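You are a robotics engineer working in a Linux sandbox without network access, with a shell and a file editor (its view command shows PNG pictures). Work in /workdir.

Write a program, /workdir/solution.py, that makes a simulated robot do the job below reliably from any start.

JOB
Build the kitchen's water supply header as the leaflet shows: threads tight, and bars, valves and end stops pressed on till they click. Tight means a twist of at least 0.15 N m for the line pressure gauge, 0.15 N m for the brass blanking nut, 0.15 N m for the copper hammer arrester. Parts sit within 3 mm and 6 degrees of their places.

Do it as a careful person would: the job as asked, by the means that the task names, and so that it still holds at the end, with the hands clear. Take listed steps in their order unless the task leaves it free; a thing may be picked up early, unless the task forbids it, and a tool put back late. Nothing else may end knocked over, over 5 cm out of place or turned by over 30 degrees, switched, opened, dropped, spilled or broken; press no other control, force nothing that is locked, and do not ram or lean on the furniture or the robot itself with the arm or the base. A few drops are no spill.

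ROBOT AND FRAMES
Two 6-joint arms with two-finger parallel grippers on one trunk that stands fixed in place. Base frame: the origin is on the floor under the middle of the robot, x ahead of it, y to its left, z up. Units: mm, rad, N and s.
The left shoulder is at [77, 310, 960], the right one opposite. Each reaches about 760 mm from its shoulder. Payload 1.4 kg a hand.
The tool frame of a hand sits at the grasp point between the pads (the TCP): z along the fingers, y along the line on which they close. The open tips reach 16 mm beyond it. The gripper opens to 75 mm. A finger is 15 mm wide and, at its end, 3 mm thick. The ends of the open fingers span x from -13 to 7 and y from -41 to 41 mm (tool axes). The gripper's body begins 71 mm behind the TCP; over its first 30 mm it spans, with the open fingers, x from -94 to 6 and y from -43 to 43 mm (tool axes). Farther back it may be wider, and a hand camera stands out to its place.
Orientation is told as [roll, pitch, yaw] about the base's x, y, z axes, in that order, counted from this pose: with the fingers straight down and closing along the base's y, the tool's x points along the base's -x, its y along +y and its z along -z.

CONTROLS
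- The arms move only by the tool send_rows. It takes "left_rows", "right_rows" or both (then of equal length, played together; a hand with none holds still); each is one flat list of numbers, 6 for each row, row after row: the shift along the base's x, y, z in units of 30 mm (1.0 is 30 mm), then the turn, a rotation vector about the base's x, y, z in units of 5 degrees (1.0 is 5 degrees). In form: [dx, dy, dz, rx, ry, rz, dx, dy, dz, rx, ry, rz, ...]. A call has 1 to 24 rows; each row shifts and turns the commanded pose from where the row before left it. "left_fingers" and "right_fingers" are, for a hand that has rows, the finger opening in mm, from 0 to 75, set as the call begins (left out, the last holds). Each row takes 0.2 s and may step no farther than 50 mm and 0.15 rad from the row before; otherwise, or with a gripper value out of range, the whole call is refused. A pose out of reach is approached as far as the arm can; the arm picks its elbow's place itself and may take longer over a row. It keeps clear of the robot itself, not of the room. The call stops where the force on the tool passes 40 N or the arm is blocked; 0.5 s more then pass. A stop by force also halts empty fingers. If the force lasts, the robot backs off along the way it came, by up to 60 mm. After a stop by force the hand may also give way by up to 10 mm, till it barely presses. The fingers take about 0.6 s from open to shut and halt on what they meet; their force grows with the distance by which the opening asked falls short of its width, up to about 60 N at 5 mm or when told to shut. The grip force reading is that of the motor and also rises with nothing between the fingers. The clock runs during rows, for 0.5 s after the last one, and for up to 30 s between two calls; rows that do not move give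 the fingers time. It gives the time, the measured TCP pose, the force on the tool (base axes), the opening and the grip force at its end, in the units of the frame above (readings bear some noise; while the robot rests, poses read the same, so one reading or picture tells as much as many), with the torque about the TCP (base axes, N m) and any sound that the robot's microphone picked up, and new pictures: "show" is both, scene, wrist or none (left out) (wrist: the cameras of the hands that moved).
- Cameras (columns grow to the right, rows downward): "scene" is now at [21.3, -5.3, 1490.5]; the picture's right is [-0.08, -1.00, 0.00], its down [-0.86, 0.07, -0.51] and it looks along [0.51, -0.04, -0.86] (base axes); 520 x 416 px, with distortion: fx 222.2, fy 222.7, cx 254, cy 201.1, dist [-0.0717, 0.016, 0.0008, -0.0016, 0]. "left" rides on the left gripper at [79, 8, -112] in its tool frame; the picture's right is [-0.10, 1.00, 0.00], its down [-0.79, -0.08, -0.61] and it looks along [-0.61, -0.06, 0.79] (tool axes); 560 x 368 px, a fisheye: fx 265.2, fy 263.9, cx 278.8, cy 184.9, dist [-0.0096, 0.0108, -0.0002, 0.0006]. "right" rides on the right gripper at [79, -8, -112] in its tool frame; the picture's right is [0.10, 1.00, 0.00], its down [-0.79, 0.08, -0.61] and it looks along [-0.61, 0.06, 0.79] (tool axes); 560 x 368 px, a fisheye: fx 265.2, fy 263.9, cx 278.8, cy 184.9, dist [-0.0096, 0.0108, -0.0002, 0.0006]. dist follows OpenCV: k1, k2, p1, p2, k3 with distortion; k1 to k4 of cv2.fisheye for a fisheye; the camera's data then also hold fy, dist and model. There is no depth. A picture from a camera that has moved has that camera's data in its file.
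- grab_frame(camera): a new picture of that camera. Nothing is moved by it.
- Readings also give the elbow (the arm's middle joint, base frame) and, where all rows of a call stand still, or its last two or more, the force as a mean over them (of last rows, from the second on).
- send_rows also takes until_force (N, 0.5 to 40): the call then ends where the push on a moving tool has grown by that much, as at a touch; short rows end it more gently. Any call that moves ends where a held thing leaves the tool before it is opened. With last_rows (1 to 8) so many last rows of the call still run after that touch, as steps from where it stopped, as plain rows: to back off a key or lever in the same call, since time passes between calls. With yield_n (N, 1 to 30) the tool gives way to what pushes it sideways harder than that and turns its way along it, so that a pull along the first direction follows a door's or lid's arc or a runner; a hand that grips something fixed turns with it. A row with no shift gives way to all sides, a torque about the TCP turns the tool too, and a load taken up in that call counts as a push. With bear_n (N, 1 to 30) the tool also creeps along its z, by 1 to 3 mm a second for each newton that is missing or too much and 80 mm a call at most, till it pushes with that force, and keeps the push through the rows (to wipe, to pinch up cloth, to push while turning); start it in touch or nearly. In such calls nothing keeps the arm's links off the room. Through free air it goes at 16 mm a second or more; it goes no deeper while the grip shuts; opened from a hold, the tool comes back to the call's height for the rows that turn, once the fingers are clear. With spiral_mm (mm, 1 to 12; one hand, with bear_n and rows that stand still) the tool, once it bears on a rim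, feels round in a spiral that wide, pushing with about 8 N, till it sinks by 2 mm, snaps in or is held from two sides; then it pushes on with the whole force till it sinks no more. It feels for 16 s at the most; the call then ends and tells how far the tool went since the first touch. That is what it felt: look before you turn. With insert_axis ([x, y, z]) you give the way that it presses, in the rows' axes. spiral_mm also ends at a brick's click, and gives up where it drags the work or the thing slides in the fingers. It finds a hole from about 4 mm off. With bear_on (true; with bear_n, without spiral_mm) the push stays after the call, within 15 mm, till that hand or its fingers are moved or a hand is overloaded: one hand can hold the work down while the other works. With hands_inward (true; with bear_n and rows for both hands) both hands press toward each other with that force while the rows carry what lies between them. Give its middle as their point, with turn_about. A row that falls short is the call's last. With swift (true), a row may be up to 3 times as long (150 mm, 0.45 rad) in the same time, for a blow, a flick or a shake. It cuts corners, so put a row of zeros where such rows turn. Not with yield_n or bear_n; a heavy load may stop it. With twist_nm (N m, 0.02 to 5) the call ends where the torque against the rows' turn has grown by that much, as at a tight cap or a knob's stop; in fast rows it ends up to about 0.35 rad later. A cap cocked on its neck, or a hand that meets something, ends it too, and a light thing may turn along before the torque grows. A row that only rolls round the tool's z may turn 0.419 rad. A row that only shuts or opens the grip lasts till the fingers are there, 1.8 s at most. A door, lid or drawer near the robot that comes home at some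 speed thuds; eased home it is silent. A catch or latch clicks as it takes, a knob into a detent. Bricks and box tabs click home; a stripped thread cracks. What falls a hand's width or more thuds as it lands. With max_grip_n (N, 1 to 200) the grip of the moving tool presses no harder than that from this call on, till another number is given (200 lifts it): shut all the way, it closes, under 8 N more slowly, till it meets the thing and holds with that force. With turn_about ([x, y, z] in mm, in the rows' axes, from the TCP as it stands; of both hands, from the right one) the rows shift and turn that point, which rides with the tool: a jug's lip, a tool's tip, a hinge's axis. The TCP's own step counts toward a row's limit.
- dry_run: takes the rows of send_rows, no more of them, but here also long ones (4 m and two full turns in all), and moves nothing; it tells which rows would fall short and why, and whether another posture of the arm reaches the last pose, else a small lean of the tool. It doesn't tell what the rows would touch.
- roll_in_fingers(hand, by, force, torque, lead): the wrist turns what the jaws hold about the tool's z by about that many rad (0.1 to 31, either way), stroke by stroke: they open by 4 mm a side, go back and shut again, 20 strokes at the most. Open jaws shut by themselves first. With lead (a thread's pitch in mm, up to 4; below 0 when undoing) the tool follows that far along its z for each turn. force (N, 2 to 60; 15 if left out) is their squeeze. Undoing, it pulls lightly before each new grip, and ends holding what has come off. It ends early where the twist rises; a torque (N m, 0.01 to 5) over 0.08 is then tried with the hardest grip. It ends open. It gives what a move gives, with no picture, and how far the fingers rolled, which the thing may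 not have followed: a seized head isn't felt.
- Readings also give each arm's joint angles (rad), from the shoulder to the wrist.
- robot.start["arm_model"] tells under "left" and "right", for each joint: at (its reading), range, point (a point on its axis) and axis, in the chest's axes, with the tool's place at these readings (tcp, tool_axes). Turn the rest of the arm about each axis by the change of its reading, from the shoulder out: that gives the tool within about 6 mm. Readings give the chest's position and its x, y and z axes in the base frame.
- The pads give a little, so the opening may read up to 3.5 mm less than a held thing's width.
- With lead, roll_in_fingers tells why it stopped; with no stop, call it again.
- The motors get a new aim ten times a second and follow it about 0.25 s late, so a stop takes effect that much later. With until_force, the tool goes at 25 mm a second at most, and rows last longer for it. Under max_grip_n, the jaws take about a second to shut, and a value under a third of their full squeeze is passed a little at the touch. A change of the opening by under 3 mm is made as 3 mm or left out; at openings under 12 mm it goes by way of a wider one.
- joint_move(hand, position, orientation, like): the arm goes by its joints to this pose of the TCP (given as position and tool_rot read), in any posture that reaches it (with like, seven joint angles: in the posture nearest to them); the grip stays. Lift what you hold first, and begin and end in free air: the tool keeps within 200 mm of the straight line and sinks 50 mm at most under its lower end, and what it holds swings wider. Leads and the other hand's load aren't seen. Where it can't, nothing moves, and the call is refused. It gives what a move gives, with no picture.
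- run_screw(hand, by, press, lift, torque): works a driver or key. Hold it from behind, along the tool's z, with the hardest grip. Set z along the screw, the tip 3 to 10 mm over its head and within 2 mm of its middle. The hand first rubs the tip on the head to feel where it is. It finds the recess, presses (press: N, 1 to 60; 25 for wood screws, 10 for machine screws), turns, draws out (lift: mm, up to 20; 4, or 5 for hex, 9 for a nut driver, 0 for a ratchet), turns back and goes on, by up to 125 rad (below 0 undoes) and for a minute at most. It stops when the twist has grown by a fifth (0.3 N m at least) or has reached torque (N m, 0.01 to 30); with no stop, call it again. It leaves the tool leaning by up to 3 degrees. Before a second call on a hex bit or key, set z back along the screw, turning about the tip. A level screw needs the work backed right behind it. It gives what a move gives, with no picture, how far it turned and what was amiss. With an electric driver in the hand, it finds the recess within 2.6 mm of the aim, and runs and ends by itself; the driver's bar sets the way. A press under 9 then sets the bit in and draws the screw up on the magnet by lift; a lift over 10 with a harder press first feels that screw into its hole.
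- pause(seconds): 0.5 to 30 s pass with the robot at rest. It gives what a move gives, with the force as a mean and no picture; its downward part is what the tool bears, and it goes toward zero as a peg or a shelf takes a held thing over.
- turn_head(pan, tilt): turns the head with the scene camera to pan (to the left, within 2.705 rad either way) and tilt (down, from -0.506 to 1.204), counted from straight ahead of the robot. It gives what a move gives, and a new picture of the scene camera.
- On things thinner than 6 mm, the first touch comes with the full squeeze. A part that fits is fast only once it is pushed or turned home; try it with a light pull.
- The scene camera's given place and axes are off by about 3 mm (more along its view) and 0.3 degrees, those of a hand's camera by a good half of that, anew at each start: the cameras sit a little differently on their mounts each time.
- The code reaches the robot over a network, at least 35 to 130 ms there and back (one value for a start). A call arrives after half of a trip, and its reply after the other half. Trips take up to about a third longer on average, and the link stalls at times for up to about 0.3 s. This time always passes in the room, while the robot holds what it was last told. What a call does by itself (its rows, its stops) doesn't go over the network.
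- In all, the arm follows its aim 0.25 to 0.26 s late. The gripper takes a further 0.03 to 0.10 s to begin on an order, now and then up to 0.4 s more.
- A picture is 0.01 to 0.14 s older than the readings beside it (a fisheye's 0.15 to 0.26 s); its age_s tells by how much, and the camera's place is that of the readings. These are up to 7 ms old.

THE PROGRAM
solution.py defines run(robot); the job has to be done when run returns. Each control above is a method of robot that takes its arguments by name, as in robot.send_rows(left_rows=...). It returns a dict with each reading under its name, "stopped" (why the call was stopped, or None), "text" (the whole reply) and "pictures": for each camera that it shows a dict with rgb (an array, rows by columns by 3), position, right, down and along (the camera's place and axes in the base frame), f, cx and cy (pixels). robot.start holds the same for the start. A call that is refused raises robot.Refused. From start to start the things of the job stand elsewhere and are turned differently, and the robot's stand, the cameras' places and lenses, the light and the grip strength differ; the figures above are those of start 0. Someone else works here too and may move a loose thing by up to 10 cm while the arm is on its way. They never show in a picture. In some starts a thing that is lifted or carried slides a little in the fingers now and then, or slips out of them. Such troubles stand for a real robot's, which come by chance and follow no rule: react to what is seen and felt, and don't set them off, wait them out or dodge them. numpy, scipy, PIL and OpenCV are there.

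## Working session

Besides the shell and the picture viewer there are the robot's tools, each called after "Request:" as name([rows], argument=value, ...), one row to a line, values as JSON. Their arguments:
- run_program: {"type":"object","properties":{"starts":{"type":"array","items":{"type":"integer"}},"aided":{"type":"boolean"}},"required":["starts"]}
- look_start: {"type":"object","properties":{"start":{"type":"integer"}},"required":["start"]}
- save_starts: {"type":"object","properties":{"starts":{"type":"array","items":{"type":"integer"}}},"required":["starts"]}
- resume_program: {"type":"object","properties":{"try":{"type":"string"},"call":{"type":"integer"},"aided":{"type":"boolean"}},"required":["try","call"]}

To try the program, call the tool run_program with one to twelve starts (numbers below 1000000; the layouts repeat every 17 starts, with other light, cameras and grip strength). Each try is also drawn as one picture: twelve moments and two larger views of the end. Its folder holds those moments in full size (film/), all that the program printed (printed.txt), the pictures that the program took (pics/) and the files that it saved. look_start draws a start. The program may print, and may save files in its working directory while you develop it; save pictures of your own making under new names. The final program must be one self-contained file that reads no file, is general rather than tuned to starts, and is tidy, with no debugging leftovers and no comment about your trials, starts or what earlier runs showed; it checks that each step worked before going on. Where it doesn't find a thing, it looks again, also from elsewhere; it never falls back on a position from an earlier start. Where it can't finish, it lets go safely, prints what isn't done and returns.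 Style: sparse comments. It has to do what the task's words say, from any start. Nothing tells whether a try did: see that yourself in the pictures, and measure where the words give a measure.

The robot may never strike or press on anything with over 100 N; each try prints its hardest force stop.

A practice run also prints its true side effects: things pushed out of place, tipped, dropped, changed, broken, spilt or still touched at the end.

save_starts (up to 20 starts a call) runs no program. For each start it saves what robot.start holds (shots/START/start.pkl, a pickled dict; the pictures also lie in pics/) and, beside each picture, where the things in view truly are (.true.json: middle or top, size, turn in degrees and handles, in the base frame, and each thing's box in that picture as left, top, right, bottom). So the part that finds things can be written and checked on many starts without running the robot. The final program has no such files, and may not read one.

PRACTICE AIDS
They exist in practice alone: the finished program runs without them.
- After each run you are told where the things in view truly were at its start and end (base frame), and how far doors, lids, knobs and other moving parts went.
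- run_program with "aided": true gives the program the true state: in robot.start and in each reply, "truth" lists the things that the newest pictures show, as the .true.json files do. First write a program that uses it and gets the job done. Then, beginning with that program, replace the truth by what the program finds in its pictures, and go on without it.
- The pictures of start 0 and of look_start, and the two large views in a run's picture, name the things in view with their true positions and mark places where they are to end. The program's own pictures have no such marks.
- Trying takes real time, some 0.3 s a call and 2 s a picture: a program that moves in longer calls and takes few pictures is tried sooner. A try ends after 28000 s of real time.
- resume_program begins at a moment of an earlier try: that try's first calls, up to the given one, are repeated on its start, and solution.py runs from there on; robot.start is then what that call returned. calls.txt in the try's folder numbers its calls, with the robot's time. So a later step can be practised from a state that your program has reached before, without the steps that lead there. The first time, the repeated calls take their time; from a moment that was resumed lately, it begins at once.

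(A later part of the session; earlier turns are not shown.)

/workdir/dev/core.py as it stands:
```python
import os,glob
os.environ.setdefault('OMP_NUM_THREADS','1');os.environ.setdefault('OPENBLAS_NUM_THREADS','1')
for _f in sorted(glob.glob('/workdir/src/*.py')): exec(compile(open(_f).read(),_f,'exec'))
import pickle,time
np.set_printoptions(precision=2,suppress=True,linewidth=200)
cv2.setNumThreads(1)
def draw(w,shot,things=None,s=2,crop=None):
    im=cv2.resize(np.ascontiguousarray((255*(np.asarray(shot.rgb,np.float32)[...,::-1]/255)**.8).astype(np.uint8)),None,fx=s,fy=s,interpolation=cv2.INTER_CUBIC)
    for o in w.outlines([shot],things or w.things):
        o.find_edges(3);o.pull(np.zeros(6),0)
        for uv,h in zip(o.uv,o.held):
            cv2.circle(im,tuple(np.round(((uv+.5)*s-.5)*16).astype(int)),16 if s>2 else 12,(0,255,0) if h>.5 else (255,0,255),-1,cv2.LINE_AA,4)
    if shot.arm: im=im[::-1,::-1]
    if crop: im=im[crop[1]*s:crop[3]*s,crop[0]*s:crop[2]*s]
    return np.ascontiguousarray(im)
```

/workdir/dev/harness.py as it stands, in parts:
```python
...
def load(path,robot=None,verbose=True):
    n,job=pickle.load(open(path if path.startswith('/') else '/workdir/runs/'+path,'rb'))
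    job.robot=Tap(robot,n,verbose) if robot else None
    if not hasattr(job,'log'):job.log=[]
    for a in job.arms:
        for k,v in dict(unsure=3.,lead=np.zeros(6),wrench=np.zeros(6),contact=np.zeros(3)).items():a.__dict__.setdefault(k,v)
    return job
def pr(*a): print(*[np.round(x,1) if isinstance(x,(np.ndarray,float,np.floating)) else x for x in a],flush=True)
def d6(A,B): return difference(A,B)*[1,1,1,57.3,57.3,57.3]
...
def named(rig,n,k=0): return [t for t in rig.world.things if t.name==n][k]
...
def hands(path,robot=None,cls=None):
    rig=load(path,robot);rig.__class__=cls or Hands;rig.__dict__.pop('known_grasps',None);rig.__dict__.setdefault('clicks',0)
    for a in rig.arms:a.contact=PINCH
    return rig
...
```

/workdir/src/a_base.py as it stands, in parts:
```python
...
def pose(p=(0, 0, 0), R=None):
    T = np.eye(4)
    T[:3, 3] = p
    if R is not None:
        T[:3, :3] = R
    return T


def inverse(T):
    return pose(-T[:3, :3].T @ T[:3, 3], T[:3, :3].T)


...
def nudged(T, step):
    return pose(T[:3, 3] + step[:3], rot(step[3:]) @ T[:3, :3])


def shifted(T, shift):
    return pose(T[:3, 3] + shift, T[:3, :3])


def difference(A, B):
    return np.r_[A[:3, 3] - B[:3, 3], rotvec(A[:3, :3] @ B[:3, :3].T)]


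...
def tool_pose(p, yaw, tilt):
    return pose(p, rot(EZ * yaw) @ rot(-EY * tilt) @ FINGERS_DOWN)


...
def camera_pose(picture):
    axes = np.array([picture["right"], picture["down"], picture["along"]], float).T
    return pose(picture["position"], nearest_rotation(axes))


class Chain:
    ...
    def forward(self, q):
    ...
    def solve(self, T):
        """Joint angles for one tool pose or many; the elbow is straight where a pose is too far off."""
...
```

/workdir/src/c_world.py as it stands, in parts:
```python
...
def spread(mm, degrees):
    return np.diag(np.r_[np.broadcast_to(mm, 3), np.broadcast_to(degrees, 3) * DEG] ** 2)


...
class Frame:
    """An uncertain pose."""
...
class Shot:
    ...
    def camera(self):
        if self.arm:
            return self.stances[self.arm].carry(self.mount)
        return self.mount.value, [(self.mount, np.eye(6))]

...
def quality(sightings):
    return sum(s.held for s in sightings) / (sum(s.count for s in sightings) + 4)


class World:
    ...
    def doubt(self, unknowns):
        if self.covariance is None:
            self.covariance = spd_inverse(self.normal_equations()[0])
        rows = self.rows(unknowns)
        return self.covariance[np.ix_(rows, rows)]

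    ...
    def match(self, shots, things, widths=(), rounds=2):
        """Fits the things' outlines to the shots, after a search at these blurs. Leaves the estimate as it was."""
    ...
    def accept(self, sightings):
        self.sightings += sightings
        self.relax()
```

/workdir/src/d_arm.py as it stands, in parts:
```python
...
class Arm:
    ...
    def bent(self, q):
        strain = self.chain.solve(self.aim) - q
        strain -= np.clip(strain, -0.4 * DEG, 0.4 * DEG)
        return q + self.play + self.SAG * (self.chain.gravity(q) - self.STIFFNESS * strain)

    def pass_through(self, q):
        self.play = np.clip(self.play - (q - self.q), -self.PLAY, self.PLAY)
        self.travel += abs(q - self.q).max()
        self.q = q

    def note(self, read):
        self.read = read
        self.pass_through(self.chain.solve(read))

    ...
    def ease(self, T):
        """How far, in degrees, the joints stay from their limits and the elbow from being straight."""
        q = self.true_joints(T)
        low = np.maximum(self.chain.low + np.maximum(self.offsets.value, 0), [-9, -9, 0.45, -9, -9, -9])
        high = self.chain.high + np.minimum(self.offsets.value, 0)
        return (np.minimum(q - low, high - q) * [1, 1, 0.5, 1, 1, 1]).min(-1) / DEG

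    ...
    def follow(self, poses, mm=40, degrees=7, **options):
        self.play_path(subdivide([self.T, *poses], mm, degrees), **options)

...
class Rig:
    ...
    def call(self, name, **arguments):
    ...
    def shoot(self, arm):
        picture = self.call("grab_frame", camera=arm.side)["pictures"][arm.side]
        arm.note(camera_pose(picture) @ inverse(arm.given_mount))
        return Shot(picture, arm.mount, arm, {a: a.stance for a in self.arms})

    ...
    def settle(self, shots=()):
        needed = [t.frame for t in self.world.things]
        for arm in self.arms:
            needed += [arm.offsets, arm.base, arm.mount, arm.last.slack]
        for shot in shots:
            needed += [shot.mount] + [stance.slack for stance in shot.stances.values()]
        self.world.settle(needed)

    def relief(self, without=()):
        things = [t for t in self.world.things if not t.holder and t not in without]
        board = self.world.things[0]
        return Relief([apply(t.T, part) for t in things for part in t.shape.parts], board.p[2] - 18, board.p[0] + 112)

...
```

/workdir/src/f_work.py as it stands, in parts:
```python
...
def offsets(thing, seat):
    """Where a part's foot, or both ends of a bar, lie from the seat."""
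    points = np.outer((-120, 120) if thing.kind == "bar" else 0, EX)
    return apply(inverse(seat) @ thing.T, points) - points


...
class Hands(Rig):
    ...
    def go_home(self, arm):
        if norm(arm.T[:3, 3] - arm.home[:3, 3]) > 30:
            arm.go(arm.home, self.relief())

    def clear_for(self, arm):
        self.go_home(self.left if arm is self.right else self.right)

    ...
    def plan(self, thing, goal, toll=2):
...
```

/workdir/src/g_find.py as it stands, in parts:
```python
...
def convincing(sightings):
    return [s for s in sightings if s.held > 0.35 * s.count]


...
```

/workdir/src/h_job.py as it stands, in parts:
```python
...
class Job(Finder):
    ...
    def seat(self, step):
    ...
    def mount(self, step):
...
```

```bash
cd /workdir/dev; cat > t9.py <<'E'
from harness import *
def collect(run,ck,hi,lo=0):
    job=hands(f'{run}/ck_{ck}.pkl',None,Job);w=job.world;out=[]
    for a in job.arms:a.aim=a.chain.start_tool;a.q=a.chain.start_q;a.play=np.zeros(6)
    f=open(f'/workdir/runs/{run}/calls.pkl','rb')
    while True:
        try:n,name,kw,d=pickle.load(f)
        except EOFError:break
        if n>hi:break
        for b in job.arms:
            if b.side+'_rows' in kw:
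                for r in np.reshape(kw[b.side+'_rows'],(-1,6)):
                    b.aim=nudged(b.aim,r*np.r_[[30]*3,[5*DEG]*3]);b.pass_through(b.chain.solve(b.aim))
            if b.side+'_position' in d:
                b.note(pose(d[b.side+'_position'],Rotation.from_euler('xyz',d[b.side+'_tool_rot']).as_matrix()@FINGERS_DOWN));b.gap=d[b.side+'_finger_gap']
        if name=='grab_frame':
            a=getattr(job,kw['camera']);p=d['pictures'][a.side];p['rgb']=cv2.imdecode(p.pop('png'),1)
            a.note(camera_pose(p)@inverse(a.given_mount))
            st={b:b.stance for b in job.arms}
            C0=Shot(p,a.mount,a,st).camera()[0]
            m=w.add(Frame(C0.copy()),spread(8,2));s2=Shot(p,m,None,st)
            near=[t for t in w.things if norm(t.p-a.T[:3,3])<400 and 'bar' not in t.name]
            S=convincing(w.match([s2],near,(6,3,1.5)))
            vals=[u.value for u in w.unknowns];away=w.away.copy()
            w.accept(S);cov=w.doubt([m]);C=m.value
            for u,v in zip(w.unknowns,vals):u.value=v
            w.sightings=[];w.away=away;w.covariance=None
            pr(n,a.side,a.q/DEG,'q',round(quality(S)*100),d6(C,C0),np.sqrt(np.diag(cov))*[1,1,1,57,57,57])
            out.append(dict(n=n,side=a.side,q=a.q,bent=a.bent(a.q),C=C,cov=cov));job.settle()
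    pickle.dump((out,{a.side:(a.chain,a.given_mount,a.offsets.value,a.base.value,a.mount.value) for a in job.arms}),open(f'/workdir/v/cam_{run}.pkl','wb'))
collect(sys.argv[1],sys.argv[2],int(sys.argv[3]))
E
python3 t9.py 025_start74 stock 100; ls ../runs/023_start48 ../runs/024_start57 | head -60
```

```text
5 left [23.8 48.4 46.9 62.  87.6 -5.9] q 69 [-0.4 -0.6  1.6  0.1  0.   0.1] [1.5 1.4 0.4 0.  0.1 0.2]
7 left [ 19.5  52.3  53.4  37.3  67.5 -22.3] q 66 [-1.1 -1.3 -0.6 -0.2 -0.1  0. ] [1.5 1.5 0.4 0.1 0.1 0.2]
9 left [ 26.2  55.   53.5  32.9 110.3  29.4] q 77 [ 1.2  1.6  0.6 -0.   0.   0. ] [1.4 1.5 0.4 0.  0.1 0.2]
11 left [30.2 61.4 41.7 46.4 93.  10.5] q 65 [ 0.6  1.1 -0.7 -0.  -0.1  0.2] [1.4 1.4 0.3 0.  0.  0.2]
13 left [ 26.2  34.7  81.2  59.1  89.2 -13.1] q 65 [-0.6 -0.3 -0.6  0.  -0.1  0.1] [1.6 1.4 0.4 0.  0.1 0.2]
15 left [ -6.9  34.   82.   34.5  70.6 -25.7] q 66 [ 0.2 -0.4  0.8  0.1  0.1  0.1] [1.9 1.4 0.4 0.  0.  0.2]
17 left [ -5.3  34.8  79.4  37.6 102.5  26.8] q 64 [ 0.1  0.5  0.5 -0.1  0.1 -0. ] [1.8 1.4 0.5 0.1 0.1 0.2]
19 left [-7.8 34.  77.7 63.1 90.1 -2. ] q 61 [-0.3 -1.1  0.2  0.2 -0.   0. ] [1.9 1.4 0.5 0.1 0.1 0.2]
21 left [ -2.5  22.6 100.3  56.9  90.7  27.8] q 66 [-0.   0.4  0.2  0.2  0.2  0.1] [1.7 1.3 0.4 0.  0.1 0.2]
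23 left [-16.6  28.5  91.4  56.8  87.4 -40.8] q 62 [ 0.2 -1.2 -0.7 -0.  -0.  -0.1] [2.1 1.4 0.6 0.1 0.1 0.2]
26 right [24.3 58.2 28.1 75.9 88.4 -5.7] q 73 [ 0.3 -3.9 -1.2 -0.1  0.5 -0.7] [1.4 1.4 0.4 0.  0.1 0.2]
28 right [ 20.3  50.6  55.9  32.8  67.2 -25.4] q 73 [ 0.4  1.3  0.2 -0.  -0.2  0.1] [1.4 1.5 0.4 0.1 0.1 0.2]
30 right [ 26.8  54.5  54.1  29.7 110.7  27.1] q 74 [ 0.3 -0.8  0.4 -0.   0.   0.1] [1.4 1.5 0.4 0.  0.1 0.2]
32 right [30.7 58.2 48.2 39.7 92.8  7.6] q 77 [ 1.2 -1.8  0.8 -0.1 -0.2 -0. ] [1.4 1.4 0.3 0.  0.  0.2]
34 right [ 27.4  32.5  85.   54.1  88.1 -15.4] q 73 [ 0.4  0.9  0.6 -0.1 -0.1  0.4] [1.5 1.4 0.4 0.  0.1 0.2]
36 right [ -6.4  32.1  86.4  28.3  70.  -28.5] q 73 [-0.4  0.6  0.2 -0.   0.  -0. ] [1.8 1.4 0.4 0.  0.  0.2]
38 right [ -4.4  32.3  83.9  32.5 102.4  24.4] q 74 [ 0.5 -0.1 -0.2  0.  -0.1  0. ] [1.6 1.4 0.4 0.  0.1 0.2]
40 right [-7.1 31.2 82.6 57.8 89.4 -4.7] q 72 [ 1.8  1.3 -0.2 -0.2 -0.   0.1] [1.7 1.4 0.4 0.1 0.1 0.2]
42 right [ -0.9  19.8 104.1  52.9  89.8  26. ] q 74 [ 0.5 -0.9 -0.1 -0.1 -0.   0. ] [1.5 1.3 0.4 0.  0.1 0.2]
44 right [-16.1  25.3  95.9  52.1  86.7 -43.6] q 73 [ 1.5  2.6  0.7 -0.2  0.1  0.2] [1.9 1.4 0.5 0.1 0.1 0.2]
47 right [ -9.4  61.5  37.5  77.1  90.3 -57.3] q 73 [-3.  -4.1 -3.4  0.1  0.4 -0.6] [2.  1.5 0.5 0.1 0.1 0.2]
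50 right [-18.3  48.8  58.9  72.3  99.3 114. ] q 75 [ 1.9  2.3 -0.6  0.   0.1  0.3] [1.7 1.6 0.5 0.1 0.1 0.2]
53 left [17.  40.3 76.5 62.6 90.5 22.3] q 68 [ 0.   0.2  0.4 -0.2  0.2 -0.4] [1.5 1.3 0.4 0.  0.1 0.2]
55 left [  18.    28.    92.8   65.2   76.8 -107.2] q 72 [ 0.2 -0.4 -0.5 -0.1 -0.  -0.1] [1.7 1.5 0.4 0.  0.1 0.2]
58 right [ -3.6  21.6 108.1  47.1  89.9  -1.6] q 74 [-0.4  0.3  0.7  0.1 -0.1  0.1] [1.7 1.3 0.4 0.  0.1 0.2]
60 right [ -3.5   9.8 120.2  51.5 104.6 109.3] q 76 [-0.9  0.   0.1 -0.1 -0.  -0.1] [1.5 1.4 0.4 0.1 0.1 0.2]
63 left [27.8 54.2 53.9 71.6 90.4 33. ] q 67 [-0.1 -0.3 -0.2 -0.1 -0.1 -0.1] [1.4 1.4 0.3 0.  0.  0.2]
65 left [  30.    41.5   73.7   69.7   76.5 -105.1] q 66 [ 0.8  1.1 -0.3  0.   0.1  0.1] [1.5 1.5 0.3 0.  0.1 0.2]
68 left [ -3.8  31.8 104.5  17.2 129.   56.9] q 66 [ 0.3  0.7  0.6 -0.4  0.4 -0.2] [1.7 1.4 0.4 0.1 0.1 0.2]
75 left [26.2 59.3 55.4 19.9 94.1  9.3] q 63 [ 0.1 -0.6 -0.   0.1 -0.  -0. ] [1.4 1.5 0.3 0.  0.  0.2]
79 left [25.8 61.  58.2 17.  94.8 10.8] q 48 [ 1.1 -0.4  0.2  0.1 -0.1  0.3] [1.4 1.5 0.3 0.  0.1 0.2]
88 left [26.1 61.1 58.1 16.9 95.7 12.1] q 49 [ 0.5 -1.2  0.2  0.2  0.1  0.2] [1.4 1.5 0.3 0.  0.1 0.2]
97 left [26.1 57.5 57.5 19.5 95.9 12.2] q 45 [ 0.8 -0.7 -0.   0.2  0.1  0.1] [1.4 1.5 0.3 0.  0.1 0.2]
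100 right [-22.4  70.9  27.6  80.8  51.9 -90.3] q 68 [-10.7 -10.   -5.1  -0.1   0.8  -1. ] [2.2 1.5 0.5 0.1 0.  0.2]
../runs/023_start48:
calls.pkl
calls.txt
ck_tip.pkl
film
film.png
pics
printed.txt
solution.py

../runs/024_start57:
calls.pkl
calls.txt
ck_stock.pkl
film
film.png
ov_0068_left.jpg
ov_0075_left.jpg
ov_0081_left.jpg
ov_0088_left.jpg
ov_0091_left.jpg
ov_0094_left.jpg
ov_0103_left.jpg
ov_0106_left.jpg
ov_0113_left.jpg
ov_0122_left.jpg
ov_0125_left.jpg
ov_0130_left.jpg
ov_0137_left.jpg
ov_0140_left.jpg
ov_0143_left.jpg
ov_0150_left.jpg
ov_0153_left.jpg
ov_0159_left.jpg
ov_0164_left.jpg
ov_0167_left.jpg
ov_0171_left.jpg
ov_0177_left.jpg
pics
printed.txt
solution.py
```

```bash
cd /workdir/dev; (python3 t9.py 024_start57 stock 66 | grep -v left > ../v/o1.txt &  python3 t9.py 025_start69 stock 53 > ../v/o2.txt; wait); cut -c1-100 ../v/o1.txt;echo; cut -c1-100 ../v/o2.txt; sed -n 20,30p ../runs/025_start74/calls.txt
```

```text
26 right [24.4 58.1 27.9 76.3 88.4 -5.8] q 72 [ 0.3 -4.1 -1.9 -0.   0.5 -0.7] [1.4 1.4 0.4 0.  0.1 0
28 right [ 20.7  50.7  55.1  33.3  67.7 -25.3] q 72 [ 0.5  1.6 -0.2  0.1 -0.2  0.2] [1.4 1.5 0.4 0.1
30 right [ 26.7  54.9  53.8  29.8 110.8  27. ] q 74 [-0.   0.1  0.5  0.  -0.   0.1] [1.4 1.5 0.4 0. 
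32 right [30.7 58.3 47.9 40.2 92.8  7.2] q 77 [ 1.3 -1.6  0.7 -0.  -0.2 -0.1] [1.4 1.4 0.3 0.  0.  0
34 right [ 27.   32.6  85.   54.3  88.2 -15.7] q 71 [ 0.6  0.1  0.4 -0.  -0.2  0.2] [1.5 1.4 0.4 0. 
36 right [ -5.8  31.9  86.5  28.3  70.7 -28.8] q 73 [-0.2  0.8  0.1 -0.   0.1 -0. ] [1.8 1.4 0.4 0. 
38 right [ -4.3  32.5  83.7  32.5 102.6  24.5] q 72 [ 0.  -0.4 -0.3  0.1  0.2  0.1] [1.6 1.4 0.4 0. 
40 right [-6.6 31.2 82.5 57.6 89.6 -4.3] q 71 [ 2.1  1.7 -0.5 -0.1 -0.   0.3] [1.7 1.4 0.4 0.  0.  0
42 right [ -0.8  19.5 104.5  52.5  90.3  26.1] q 73 [ 0.4 -0.6 -0.4 -0.1  0.   0.1] [1.5 1.3 0.4 0. 
44 right [-15.9  25.4  95.8  51.9  86.8 -43.4] q 71 [ 0.9  2.8 -0.1 -0.1 -0.   0.2] [1.9 1.4 0.5 0.1
47 right [ -9.7  61.3  39.1  75.9  90.4 -57.6] q 73 [-3.5 -4.7 -1.6  0.  -0.2 -0.7] [2.  1.5 0.5 0.1
50 right [-18.   49.5  57.8  72.6  99.6 114.3] q 74 [ 1.7  2.6 -0.5  0.1  0.1  0.3] [1.7 1.6 0.5 0.1
58 right [ -3.5  20.8 109.4  46.4  90.1  -1.8] q 75 [-0.3  0.5  0.7  0.1  0.   0.1] [1.7 1.4 0.5 0.1
60 right [ -2.8   8.8 121.5  51.  104.6 109.5] q 75 [-1.1  0.5  0.5  0.   0.   0.1] [1.5 1.4 0.4 0.1

5 left [26.7 45.1 51.7 70.6 89.3 -3.1] q 66 [ 0.5  0.8  0.3 -0.2  0.1  0.2] [1.6 1.6 0.4 0.  0.1 0.2
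7 left [ 20.7  40.8  74.   31.1  68.3 -25. ] q 65 [-0.9 -1.7 -0.4 -0.1 -0.1 -0.1] [1.6 1.7 0.4 0.  0
9 left [ 28.1  46.1  69.9  30.3 111.2  27.7] q 76 [ 0.9  1.7  0.4 -0.1  0.1 -0. ] [1.6 1.7 0.4 0.  0
11 left [32.3 50.1 63.  40.3 93.6  8.4] q 67 [ 0.2  0.4 -0.3 -0.   0.   0. ] [1.6 1.6 0.3 0.  0.  0.
13 left [ 28.6  27.5  92.5  58.2  88.6 -14.1] q 63 [-0.1 -0.6 -0.3  0.1  0.   0.1] [1.6 1.5 0.4 0.  
15 left [ -6.   23.5  98.3  31.8  70.9 -28.7] q 65 [0.  0.4 0.4 0.1 0.  0.1] [1.8 1.6 0.4 0.  0.1 0.
17 left [ -3.9  23.7  96.6  35.4 102.7  24.7] q 66 [ 0.6  1.1  1.8 -0.   0.4  0.1] [1.7 1.6 0.6 0.1 
19 left [-6.4 22.6 95.6 60.1 89.8 -4.3] q 65 [-0.1 -0.2  1.   0.2  0.  -0. ] [1.8 1.5 0.4 0.  0.1 0.
21 left [  0.3  12.6 114.4  56.3  90.1  27.2] q 66 [-0.   0.9  0.4  0.2  0.1  0.2] [1.6 1.5 0.4 0.  
23 left [-16.4  17.8 107.   55.3  86.8 -44. ] q 59 [ 0.6 -0.9  0.1  0.2  0.  -0.1] [2.  1.6 0.7 0.1 
26 right [26.9 46.5 48.9 71.7 89.3 -3.1] q 74 [ 0.2  0.2  0.5 -0.   0.1 -0. ] [1.8 1.6 0.4 0.  0.1 0
28 right [ 21.9  37.8  79.   23.7  68.  -27.7] q 74 [-0.   0.9 -0.1 -0.1 -0.1  0. ] [1.8 1.7 0.4 0. 
30 right [ 29.4  42.   76.   22.8 112.1  25. ] q 70 [ 0.8 -1.3  0.1  0.   0.1 -0. ] [1.7 1.7 0.4 0. 
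32 right [33.6 46.3 69.1 32.6 93.9  5.6] q 75 [ 0.7 -1.5  0.9 -0.  -0.  -0.2] [1.7 1.6 0.3 0.  0.  0
34 right [ 30.6  24.2  97.   51.7  88.3 -16.1] q 73 [-0.5  0.6 -0.3 -0.1 -0.   0. ] [1.9 1.5 0.4 0. 
36 right [ -3.   22.9  98.5  25.8  71.8 -29.9] q 72 [-0.1 -0.9  0.2 -0.2  0.1 -0.2] [2.3 1.6 0.4 0. 
38 right [ -0.8  23.9  95.7  31.6 104.   23.5] q 74 [ 0.1 -1.3 -0.5  0.1  0.  -0.1] [2.  1.6 0.4 0.1
40 right [-2.9 22.4 95.2 55.3 89.7 -4.8] q 71 [ 0.3  0.8  0.3 -0.1  0.   0.2] [2.2 1.5 0.4 0.  0.  0
42 right [  4.5  13.1 113.2  52.1  89.7  26.9] q 72 [ 0.1  0.1  0.2 -0.1 -0.  -0.1] [2.  1.5 0.4 0. 
44 right [-12.7  16.5 108.1  49.9  86.6 -44.6] q 68 [ 0.7  0.7  0.4 -0.1  0.1  0.2] [2.5 1.6 0.5 0.1
47 left [-3.  31.3 89.2 62.9 89.9 -1.1] q 66 [-0.6  0.7  0.7  0.  -0.   0.2] [1.7 1.5 0.4 0.  0.1 0.
49 left [ -1.9  18.8 104.2  65.  104.5 110.8] q 72 [ 0.2 -0.2 -0.5  0.1 -0.   0. ] [1.6 1.6 0.4 0.1 
51 left [30.1 51.7 59.2 72.3 89.7 32.1] q 67 [ 1.   0.9 -0.   0.1 -0.   0.2] [1.5 1.5 0.3 0.  0.  0.
53 left [  36.4   37.    82.2   67.8   80.3 -112. ] q 67 [-0.1  0.4  0.   0.  -0.1  0.1] [1.6 1.7 0.
20 34.6 s send_rows
21 34.7 s grab_frame
22 37.5 s send_rows
23 37.6 s grab_frame
24 40.0 s send_rows
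25 43.2 s send_rows
26 43.3 s grab_frame
27 47.5 s send_rows
28 47.6 s grab_frame
29 50.8 s send_rows
30 50.8 s grab_frame
```

```bash
cd /workdir; cat >> dev/harness.py <<'E'
def freefit(job,a,tag=''):
    w=job.world;shot=job.shoot(a);C0=shot.camera()[0]
    m=w.add(Frame(C0.copy()),spread(8,2));s2=copy.copy(shot);s2.mount,s2.arm=m,None
    near=[t for t in w.things if norm(t.p-a.T[:3,3])<400 and 'bar' not in t.name and not t.holder]
    S=convincing(w.match([s2],near,(6,3,1.5)))
    vals=[u.value for u in w.unknowns];away=w.away.copy()
    w.accept(S);C=m.value
    for u,v in zip(w.unknowns,vals):u.value=v
    w.sightings=[];w.away=away;w.covariance=None;job.settle()
    pr(tag,job.robot.n,job.robot.t,a.side,a.q/DEG,(a.chain.solve(a.aim)-a.q)/DEG,'q',round(quality(S)*100),d6(C,C0))
E
cat > solution.py <<'E'
import sys; sys.path.insert(0,'/workdir/dev')
from harness import *
def run(robot):
    job=hands('025_start74/ck_00.pkl',robot,Job);job.known_grasps={}
    t=named(job,'blue bar');a=job.right;job.clear_for(a)
    L=job.plan(t,job.seat(STEPS[1]));T=shifted(t.T@L.grasp,EZ*25)
    for k,T2 in enumerate((T,T,T@pose([0,0,0],rot(EZ*40*DEG)),tool_pose(T[:3,3]+[0,40,50],0,38*DEG))):
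        if k!=1:job.go_home(a)
        if k==1:a.follow([shifted(T,[-30,30,0])],rest=1);a.follow([T],mm=8,rest=1)
        elif a.ease(T2)>-2:a.go(T2,job.relief(),45)
        else:continue
        freefit(job,a,'a');job.call('pause',seconds=1.0);freefit(job,a,'b')
E
```

```text
(no output)
```

Request:
resume_program(try="025_start74", call=97)

```text
start 74: the program ran to its end; ended at 234 s after 16 calls; force stops 0; side effects: none; picture: runs/026_start74/film.png
truly, at the start (base frame, mm): red test pipe middle [412.0, -253.0, 787.0], turned -94.0 degrees; red test pipe middle [579.0, -264.0, 787.0], turned -94.0 degrees; blue test pipe middle [468.0, -256.0, 787.0], turned -94.0 degrees; blue test pipe middle [635.0, -268.0, 787.0], turned -94.0 degrees; blue test pipe middle [524.0, -260.0, 787.0], turned -94.0 degrees; red header bar middle [524.0, 406.0, 773.0], turned -6.0 degrees; red push-fit valve middle [357.0, -318.0, 754.0], turned 144.0 degrees; brass end stop middle [399.0, 276.0, 763.0], turned -96.0 degrees; red push-fit valve middle [575.0, -336.0, 779.0], turned -4.0 degrees; brass end stop middle [566.0, 259.0, 763.0], turned -96.0 degrees; blue header bar middle [531.0, -436.0, 771.0], turned 19.0 degrees; blue push-fit valve middle [463.0, -328.0, 779.0], turned -4.0 degrees; brass end stop middle [455.0, 270.0, 763.0], turned -96.0 degrees; blue push-fit valve middle [630.0, -339.0, 779.0], turned -4.0 degrees; brass end stop middle [622.0, 253.0, 763.0], turned -96.0 degrees; blue push-fit valve middle [519.0, -332.0, 779.0], turned -4.0 degrees
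truly, at the end (base frame, mm): red test pipe middle [412.0, -253.0, 787.0], turned -94.0 degrees; red test pipe middle [579.0, -264.0, 787.0], turned -94.0 degrees; blue test pipe middle [468.0, -256.0, 787.0], turned -94.0 degrees; blue test pipe middle [635.0, -268.0, 787.0], turned -94.0 degrees; blue test pipe middle [524.0, -260.0, 787.0], turned -94.0 degrees; red header bar middle [638.0, 11.0, 789.0], turned -90.0 degrees; red push-fit valve middle [357.0, -318.0, 754.0], turned 144.0 degrees; brass end stop middle [399.0, 276.0, 763.0], turned -96.0 degrees; red push-fit valve middle [575.0, -336.0, 779.0], turned -4.0 degrees; brass end stop middle [566.0, 259.0, 763.0], turned -96.0 degrees; blue header bar middle [531.0, -436.0, 771.0], turned 19.0 degrees; blue push-fit valve middle [463.0, -328.0, 779.0], turned -4.0 degrees; brass end stop middle [455.0, 270.0, 763.0], turned -96.0 degrees; blue push-fit valve middle [630.0, -339.0, 779.0], turned -4.0 degrees; brass end stop middle [622.0, 253.0, 763.0], turned -96.0 degrees; blue push-fit valve middle [519.0, -332.0, 779.0], turned -4.0 degrees
a 100 212.4 right [-22.5  69.9  32.2  77.5  52.1 -90.6] [ 0.3 -1.1  1.2 -0.8 -0.2  0.1] q 67 [-8.3 -7.9 -4.7  0.   0.9 -0.7]
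b 102 215.0 right [-22.5  69.9  32.2  77.5  52.1 -90.6] [ 0.3 -1.1  1.3 -0.9 -0.2  0.1] q 65 [-8.5 -7.9 -4.8  0.   0.8 -0.8]
a 105 219.7 right [-22.2  68.7  34.5  76.1  52.2 -90.3] [-0.3  0.8 -0.7  0.4 -0.2 -0.1] q 69 [-5.6 -4.9 -3.8 -0.   0.5 -0.4]
b 107 222.8 right [-22.2  68.7  34.5  76.1  52.2 -90.2] [-0.3  0.8 -0.7  0.4 -0.2 -0.1] q 69 [-5.5 -4.8 -4.  -0.   0.6 -0.3]
a 111 230.8 right [-11.7  30.3  95.1  13.2  82.9  -6.8] [ 0.1  0.7 -0.4 -0.1 -0.3 -0.1] q 75 [-1.3  1.7  0.9 -0.2  0.2 -0. ]
b 113 233.6 right [-11.7  30.2  95.1  13.3  82.9  -6.8] [ 0.1  0.7 -0.4 -0.1 -0.3 -0.1] q 74 [-1.4  1.6  0.7 -0.2  0.2 -0.1]
```

```bash
cd /workdir/dev; (python3 t9.py 025_start67 stock 57 > ../v/o1.txt &  python3 t9.py 025_start80 stock 66 > ../v/o2.txt; wait); (python3 t9.py 022_start48 found 66 > ../v/o3.txt &  python3 t9.py 022_start40 found 66 > ../v/o4.txt; wait); for i in 1 2 3 4; do awk '{gsub(/\[/,"[ ");print}' ../v/o$i.txt | awk '$6<56' | cut -c1-95; echo; done
```

```text
5 left [ 26.8 47.8 47.2 72.5 89.5 -3.2] q 68 [  0.6 -0.3  0.1 -0.3  0.  -0. ] [ 1.6 1.5 0.4 0. 
26 right [ 26.6 47.2 47.9 71.9 89.3 -3.3] q 76 [  0.7 -0.4  0.5  0.1  0.1 -0. ] [ 1.9 1.5 0.4 0
47 left [ -19.5  52.4  52.6  56.5  82.3 -19.1] q 64 [ -0.5  0.9  1.   0.1  0.2  0.2] [ 1.8 1.6 
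49 left [ -15.4  60.8  36.3  71.5 105.1  52.4] q 67 [ -2.   2.2  0.1 -0.2 -0.2 -0.6] [ 3.4 2.2 
51 left [ -22.4  56.5  44.7  60.7  81.7 -21.3] q 64 [  0.4 -1.3  0.9  0.1  0.3 -0. ] [ 1.9 1.6 
53 left [ -15.6  55.2  47.   62.7 109.2  50.8] q 68 [ -2.4  1.   0.3 -0.3 -0.4 -0.7] [ 3.  2.1 
55 left [ 12.6 60.1 41.3 59.4 92.7 11.5] q 64 [  0.1 -0.8  0.1  0.1 -0.1 -0. ] [ 1.6 1.6 0.4 0.
57 left [   3.7  61.   41.2  66.1  61.7 -63.1] q 68 [ -0.  -0.8 -0.  -0.   0.1 -0. ] [ 1.6 1.6 

5 left [ 23.7 57.5 30.6 75.2 88.2 -6.1] q 67 [ -0.3  1.1 -0.3 -0.  -0.1  0.2] [ 1.4 1.4 0.4 0. 
9 left [  26.8  54.9  53.5  32.  111.2  24.3] q 77 [  0.   1.1  0.4 -0.3 -0.2 -0.4] [ 1.4 1.4 0
11 left [ 30.5 60.2 44.  43.5 93.2  4.5] q 68 [  1.   1.4  0.   0.  -0.1  0.3] [ 1.4 1.4 0.3 0.
26 right [ 24.5 57.1 29.8 75.2 88.4 -5.1] q 74 [  0.6 -0.9  0.3  0.1  0.  -0.1] [ 1.5 1.4 0.4 0
28 right [  19.2  52.2  53.6  37.4  65.9 -25. ] q 71 [ -0.2  2.  -0.3 -0.1 -0.   0.1] [ 1.5 1.5
30 right [  25.9  55.4  52.9  33.6 109.2  26.8] q 74 [  0.4 -1.2  0.2 -0.   0.1 -0. ] [ 1.4 1.4
32 right [ 30.1 60.7 43.5 45.4 91.5  7.6] q 74 [  0.  -0.6  0.4 -0.1 -0.  -0.1] [ 1.4 1.4 0.3 0
56 right [  1.8 59.1 41.9 53.5 89.6  4.5] q 71 [  0.4 -0.4 -0.8  0.  -0.  -0.1] [ 1.7 1.4 0.4 0
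58 right [  10.9  61.1  40.1  59.6 119.   58.4] q 75 [ -0.3 -0.4 -0.2  0.1  0.1  0. ] [ 1.5 1.4
63 left [  0.4 53.  51.2 65.  96.  29.7] q 66 [ -0.2 -1.7  0.1 -0.  -0.  -0.2] [ 1.5 1.4 0.4 0.

5 left [  18.7  50.   43.6  68.7  86.8 -11.1] q 72 [ -0.3 -0.2  0.  -0.  -0.1  0. ] [ 1.4 1.4 0
26 right [ 29.  48.9 47.5 55.9 89.5 -1.1] q 70 [  0.9 -0.2  2.  -0.1 -0.   0.1] [ 1.5 1.4 0.4 0
28 right [  25.3  54.8  48.5  33.8  71.6 -19.3] q 69 [ -1.   0.5 -0.6 -0.1 -0.   0.1] [ 1.5 1.5
30 right [  31.8  63.2  36.7  39.6 114.8  32.1] q 67 [ -2.1 -1.3 -1.6 -0.2  0.1  0.2] [ 1.4 1.4
32 right [ 35.5 61.4 41.2 37.8 97.3 12.2] q 70 [ -0.2 -2.   0.1 -0.2  0.2 -0. ] [ 1.4 1.4 0.3 0
47 left [ 21.2 56.6 47.4 76.4 89.6 17.1] q 71 [  0.3  1.1  0.5 -0.  -0.   0.1] [ 1.4 1.3 0.3 0.
57 left [  7.1 60.9 41.5 53.  93.1  2.6] q 72 [  0.2 -0.3  0.2 -0.  -0.1 -0.1] [ 1.5 1.4 0.4 0.
59 left [  -3.8  65.5  34.1  63.5  59.  -62.2] q 73 [ -0.2 -0.6  0.1 -0.   0.   0. ] [ 1.7 1.5 

5 left [ 23.9 49.1 45.5 62.6 87.7 -5.8] q 66 [  0.1  0.2 -0.2 -0.1  0.1  0.1] [ 1.5 1.4 0.4 0. 
7 left [  19.6  52.8  53.1  37.1  67.8 -22.5] q 66 [ -0.6 -0.9 -0.1 -0.1 -0.1  0. ] [ 1.5 1.5 0
9 left [  26.5  56.   51.7  34.  111.1  29.9] q 73 [  0.2  0.3 -1.  -0.  -0.2 -0.1] [ 1.4 1.5 0
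11 left [ 30.2 61.  42.5 45.9 93.  10.2] q 61 [  0.6  1.   0.1  0.  -0.   0.1] [ 1.4 1.4 0.3 0.
26 right [ 24.2 58.5 27.7 76.1 88.5 -5.9] q 69 [  0.8 -3.5 -2.   0.   0.4 -0.7] [ 1.4 1.4 0.4 0
28 right [  20.3  50.9  53.9  34.7  67.5 -25.6] q 69 [  0.7  0.7 -0.   0.1 -0.1 -0. ] [ 1.4 1.5
30 right [  26.7  54.7  53.6  30.4 110.9  26.9] q 71 [  0.4 -0.4  0.6  0.  -0.4  0.2] [ 1.4 1.5
32 right [ 30.7 58.2 47.6 40.5 92.5  7.2] q 73 [  0.8 -1.1  1.5  0.  -0.2 -0.2] [ 1.4 1.4 0.3 0
47 right [  -9.4  61.3  38.7  75.9  90.3 -57.4] q 68 [ -2.7 -3.9 -4.3  0.1  0.4 -0.6] [ 2.  1.5
63 left [ 27.8 54.1 55.  70.7 90.3 33.2] q 65 [  0.2  0.   0.6 -0.1 -0.1 -0.1] [ 1.4 1.4 0.3 0.
```

```bash
cd /workdir/dev; cat > t10.py <<'E'
from harness import *
from scipy.optimize import least_squares
def data(run,side):
    out,arms=pickle.load(open(f'/workdir/v/cam_{run}.pkl','rb'));return [o for o in out if o['side']==side and (o['n']<67 or o['n']==100)],arms[side]
def fit(run,side,mode,lam=None,wt=None,show=True):
    D,(ch,gm,off,base,mount)=data(run,side)
    def pred(x,o):
        q=o['bent']+x[:6];B=nudged(pose(ch.points[0]),x[6:12]);c=x[18:21]
        if mode=='base':T=shifted(ch.forward(q)[0],c)
        else:
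            l,w=(np.exp(x[21]),np.exp(x[22])) if lam is None else (lam,wt)
            W=np.diag([1e-3]*3+[w]*3);T0,J,_=ch.forward(q if mode!='dls0' else o['bent'])
            if mode=='iter':
                goal=shifted(T0,c)
                for _ in range(3):
                    T,J,_=ch.forward(q);J=W@J;q=q+J.T@np.linalg.solve(J@J.T+l*l*np.eye(6),W@difference(goal,T))
            else:
                J=W@J;q=q+J.T@np.linalg.solve(J@J.T+l*l*np.eye(6),W@np.r_[c,0,0,0])
            T=ch.forward(q)[0]
        return B@shifted(T,-ch.points[0])@nudged(gm,x[12:18])
    sig=np.r_[np.array([1,1,1,3,2,3])*DEG*2,3,3,2,np.array([.4,.7,.3])*DEG,[2]*3,[.2*DEG]*3,[15]*3,3,3]
    x0=np.r_[np.zeros(21),np.log(.03),np.log(.3)]
    def res(x):return np.r_[np.concatenate([difference(o['C'],pred(x,o))/np.r_[.7,.7,.5,[.1*DEG]*3] for o in D]),(x-x0)/sig]
    r=least_squares(res,np.r_[off,np.zeros(12),base[:3,3]-ch.points[0],x0[21:]],x_scale=sig);x=r.x
    pr(run,side,mode,'cost',r.cost,'off',x[:6]/DEG,'base',x[6:9],x[9:12]/DEG,'c',x[18:21],np.exp(x[21:])*100)
    if show:
        for o in D:pr('   ',o['n'],o['q'][2]/DEG,d6(o['C'],pred(x,o)))
for m in('base','dls','dls0','iter'):fit('025_start74','right',m,show=m=='dls')
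for run,side in(('022_start48','right'),('025_start69','left'),('025_start69','right'),('025_start80','left')):
    for m in('base','dls','dls0','iter'):fit(run,side,m,show=False)
E
python3 t10.py
```

```text
025_start74 right base cost 430.1 off [-0.6  0.8 -3.6  6.2  0.2 -2.7] base [ 0.4  0.1 -0.2] [ 0.1 -0.6 -0. ] c [  8.8   3.2 -13.2] [ 3. 30.]
025_start74 right dls cost 396.3 off [-0.4  0.6 -2.   4.9  0.2 -2.6] base [-1.   2.1 -0.7] [ 0.1 -0.7 -0. ] c [12.7  0.1 -8.2] [ 0.2 79. ]
    26 28.1 [ 0.7 -2.1  0.2 -0.2  0.5 -0.6]
    28 55.9 [ 0.1  4.1  1.1  0.  -0.1  0.3]
    30 54.1 [ 0.3 -0.3  1.  -0.   0.   0.4]
    32 48.2 [ 0.9 -0.6  1.  -0.1 -0.2  0.1]
    34 85.0 [-0.9  1.4 -0.3 -0.2 -0.2  0.5]
    36 86.4 [ 1.1  2.4  0.8  0.  -0.1  0.2]
    38 83.9 [ 0.8 -0.1  0.3  0.1 -0.2  0.2]
    40 82.6 [ 1.2  1.8 -0.2 -0.3 -0.2  0.2]
    42 104.1 [-0.4 -0.8 -0.9 -0.1 -0.1  0.1]
    44 95.9 [ 2.1  3.1  0.2 -0.2 -0.1  0.2]
    47 37.5 [-1.3 -3.1 -1.9  0.1  0.2 -0.6]
    50 58.9 [0.9 3.7 1.1 0.2 0.  0.3]
    58 108.1 [-0.2  0.2 -0.3  0.1 -0.2  0.2]
    60 120.2 [-2.1 -0.2 -1.  -0.  -0.1 -0.1]
    100 27.6 [-3.1 -9.2 -1.4  0.   0.7 -1. ]
025_start74 right dls0 cost 397.5 off [-0.4  0.7 -1.8  4.7  0.2 -2.6] base [-1.3  1.9 -0.1] [ 0.1 -0.7 -0. ] c [13.3  0.5 -7.8] [ 0.2 75.8]
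025_start74 right iter cost 406.0 off [-0.5  0.6 -2.1  5.   0.2 -2.6] base [-1.2  1.8 -0.2] [ 0.1 -0.6 -0. ] c [ 12.6   0.7 -10. ] [  3.9 514.8]
022_start48 right base cost 85.5 off [-0.2  0.6 -2.3  6.2 -1.7 -3.4] base [ 0.6 -0.1 -0.3] [-0.1 -0.8 -0. ] c [ 14.2  -1.7 -14.9] [ 3. 30.]
022_start48 right dls cost 67.9 off [-0.2  0.5 -1.5  5.4 -1.6 -3.4] base [-2.9 -2.   0.1] [-0.  -0.8 -0. ] c [19.7  0.7 -9.9] [ 0.4 95.2]
022_start48 right dls0 cost 68.2 off [-0.2  0.7 -1.3  5.3 -1.6 -3.4] base [-2.9 -1.   0.3] [-0. -1. -0.] c [20.3 -0.3 -9.8] [ 0.4 94.5]
022_start48 right iter cost 67.4 off [-0.2  0.3 -1.3  5.4 -1.6 -3.4] base [-2.1 -1.1 -0.2] [-0.  -0.8 -0. ] c [ 19.3  -0.3 -11. ] [  4.8 441.4]
025_start69 left base cost 47.2 off [ 0.2  0.2  0.1 -3.3 -0.1 -1.9] base [-0.5  0.   0. ] [ 0.1 -0.8 -0. ] c [-11.3   0.6   1.2] [ 3. 30.]
025_start69 left dls cost 47.2 off [ 0.1  0.2  0.1 -3.4 -0.  -1.9] base [-0.6 -0.1 -0. ] [ 0.1 -0.8 -0. ] c [-11.2   0.6   2. ] [ 0.9 85.3]
025_start69 left dls0 cost 47.6 off [ 0.1  0.3  0.2 -3.4 -0.  -1.9] base [-0.9 -0.9 -0. ] [ 0.1 -0.9 -0. ] c [-10.7   1.4   2. ] [ 0.8 80. ]
025_start69 left iter cost 47.2 off [ 0.2  0.2  0.1 -3.3 -0.1 -1.9] base [-0.4  0.   0. ] [ 0.1 -0.8 -0. ] c [-11.3   0.6   1.2] [ 2.  36.4]
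025_start69 right base cost 25.2 off [ 0.1 -0.2  0.6  1.8  0.   2.3] base [ 0.4 -0.1 -0. ] [-0.2 -0.8  0. ] c [ 9.1 -1.8 -2.3] [ 3. 30.]
025_start69 right dls cost 25.3 off [ 0.1 -0.2  0.6  1.7  0.   2.3] base [ 0.8 -0.4  0.1] [-0.2 -0.8  0. ] c [ 8.7 -1.3 -2.1] [ 1.2 44.8]
025_start69 right dls0 cost 25.3 off [ 0.1 -0.1  0.6  1.7  0.1  2.3] base [ 0.8 -0.   0.1] [-0.2 -0.8  0. ] c [ 8.8 -1.8 -2.1] [ 1.3 46.9]
025_start69 right iter cost 25.2 off [ 0.1 -0.2  0.6  1.8  0.   2.3] base [ 0.4 -0.1 -0. ] [-0.2 -0.8  0. ] c [ 9.  -1.8 -2.3] [ 1.9 37.3]
025_start80 left base cost 91.5 off [-0.1 -0.3 -0.6  2.5 -0.8  0.4] base [ 0.3  0.2 -0.1] [ 0.1 -0.4  0. ] c [ 7.9  5.5 -5. ] [ 3. 30.]
025_start80 left dls cost 82.1 off [-0.  -0.5 -0.2  2.4 -0.8  0.4] base [ 3.4  4.7 -0.1] [ 0.1 -0.3  0. ] c [ 7.   0.8 -4. ] [ 5.3 24.5]
025_start80 left dls0 cost 82.1 off [-0.  -0.5 -0.2  2.5 -0.8  0.4] base [ 3.7  5.1 -0.1] [ 0.1 -0.4  0. ] c [ 6.8  0.4 -4.4] [ 5.8 24. ]
025_start80 left iter cost 82.0 off [-0.  -0.5 -0.1  2.4 -0.8  0.4] base [ 3.8  4.4 -0.3] [ 0.1 -0.4  0. ] c [ 6.5  1.2 -3.5] [11.1 26. ]
```

```bash
cd /workdir/dev; cat > t10.py <<'E'
from harness import *
from scipy.optimize import least_squares
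def data(run,side):
    out,arms=pickle.load(open(f'/workdir/v/cam_{run}.pkl','rb'));return [o for o in out if o['side']==side and (o['n']<67 or o['n']==100)],arms[side]
def fk(ch,q,extra):
    T=np.eye(4)
    for i in range(6):
        p=ch.points[i];T=T@pose(p+extra[i,:3],rot(extra[i,3:]))@pose(R=rot(ch.axes[i]*(q[i]-ch.zero[i])))@pose(-p)
    return T@ch.tool
def fit(run,side,ks,show=False):
    D,(ch,gm,off,base,mount)=data(run,side)
    def pred(x,o):
        e=np.zeros(36+36);e[ks]=x[18:]
        q=o['bent']+x[:6]+e[36:].reshape(6,6)@np.sin(o['q']-ch.zero);B=nudged(pose(ch.points[0]),x[6:12])
        return B@shifted(fk(ch,q,e[:36].reshape(6,6)),-ch.points[0])@nudged(gm,x[12:18])
    sig=np.r_[np.array([1,1,1,3,2,3])*DEG*2,13,13,12,np.array([.4,.7,.3])*DEG,[2]*3,[.2*DEG]*3,[20 if k%6<3 and k<36 else 5*DEG for k in ks]]
    def res(x):return np.r_[np.concatenate([difference(o['C'],pred(x,o))/np.r_[.7,.7,.5,[.1*DEG]*3] for o in D]),x/sig]
    r=least_squares(res,np.r_[off,np.zeros(12+len(ks))],x_scale=sig,max_nfev=4);x=r.x
    if show:
        for o in D:pr('   ',o['n'],o['q']/DEG,d6(o['C'],pred(x,o)))
    return r.cost,x[18:]*[1 if k%6<3 and k<36 else 57.3 for k in ks]
R=sorted((fit('025_start74','right',[k])+(k,) for k in range(6,72)),key=lambda r:r[0])
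for r in R[:6]:pr(r[0],r[1],divmod(r[2],6))
fit('025_start74','right',[R[0][2]],True)
s=pickle.load(open('/workdir/shots/6/start.pkl','rb'));print(s['arm_model']['right'])
E
python3 t10.py
```

```text
269.9 [-1.8] (6, 1)
331.4 [0.7] (6, 2)
342.6 [1.1] (3, 5)
349.8 [-1.3] (6, 3)
355.3 [0.4] (6, 5)
366.3 [0.9] (6, 4)
    26 [24.3 58.2 28.1 75.9 88.4 -5.7] [ 0.3 -1.7 -0.5 -0.1  0.5 -0.2]
    28 [ 20.3  50.6  55.9  32.8  67.2 -25.4] [ 0.8  2.7  0.9 -0.  -0.2  0.4]
    30 [ 26.8  54.5  54.1  29.7 110.7  27.1] [-0.   0.5  1.  -0.1  0.1  0.6]
    32 [30.7 58.2 48.2 39.7 92.8  7.6] [ 0.8 -0.   1.4 -0.1 -0.2  0.5]
    34 [ 27.4  32.5  85.   54.1  88.1 -15.4] [ 0.7 -1.2  0.1 -0.1 -0.1  0.3]
    36 [ -6.4  32.1  86.4  28.3  70.  -28.5] [-0.4  0.1  0.6 -0.1 -0.1 -0.1]
    38 [ -4.4  32.3  83.9  32.5 102.4  24.4] [ 0.4 -0.9  0.2  0.  -0.1 -0. ]
    40 [-7.1 31.2 82.6 57.8 89.4 -4.7] [ 1.4  1.  -0.  -0.3 -0.2 -0.1]
    42 [ -0.9  19.8 104.1  52.9  89.8  26. ] [ 0.1 -2.  -0.7 -0.1 -0.1 -0.3]
    44 [-16.1  25.3  95.9  52.1  86.7 -43.6] [ 0.5  2.4  0.5 -0.2 -0.1 -0.1]
    47 [ -9.4  61.5  37.5  77.1  90.3 -57.3] [-0.1  0.1 -1.7  0.1  0.2 -0.1]
    50 [-18.3  48.8  58.9  72.3  99.3 114. ] [2.7 4.8 1.4 0.1 0.  0.4]
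    58 [ -3.6  21.6 108.1  47.1  89.9  -1.6] [-1.1 -0.6  0.1  0.1 -0.2 -0.2]
    60 [ -3.5   9.8 120.2  51.5 104.6 109.3] [-1.2 -2.  -0.9  0.  -0.  -0.5]
    100 [-22.4  70.9  27.6  80.8  51.9 -90.3] [-4.8 -3.1 -2.3 -0.1  0.6 -0.4]
{'at': [-0.6744, 0.0857, 0.0, 1.76208, 1.29172, 1.58319, -0.67509], 'range': [[-2.58309, 3.01942], [-1.53589, 2.05949], [0.0, 0.0], [0.03491, 3.05433], [-1.53589, 1.53589], [0.03491, 3.10669], [-2.05949, 2.05949]], 'point': [[60.0, -300.0, -40.9], [75.6, -312.5, 0.0], [75.6, -312.5, 0.0], [93.3, -326.6, 263.0], [290.2, -484.0, 253.8], [321.1, -508.8, 179.8], [290.1, -484.5, 144.5]], 'axis': [[0.0, 0.0, 1.0], [0.6244, 0.7811, 0.0], [0.0, 0.0, 0.0], [0.6244, 0.7811, 0.0], [0.6244, 0.7811, 0.0], [-0.7811, 0.6244, -0.0021], [-0.0061, -0.0111, -0.9999]], 'slides': [False, False, False, False, False, False, False], 'tcp': [245.3, -486.0, 13.7], 'tool_axes': [[-1.0, -0.0007, 0.0061], [-0.0007, 0.9999, -0.0111], [-0.0061, -0.0111, -0.9999]]}
```

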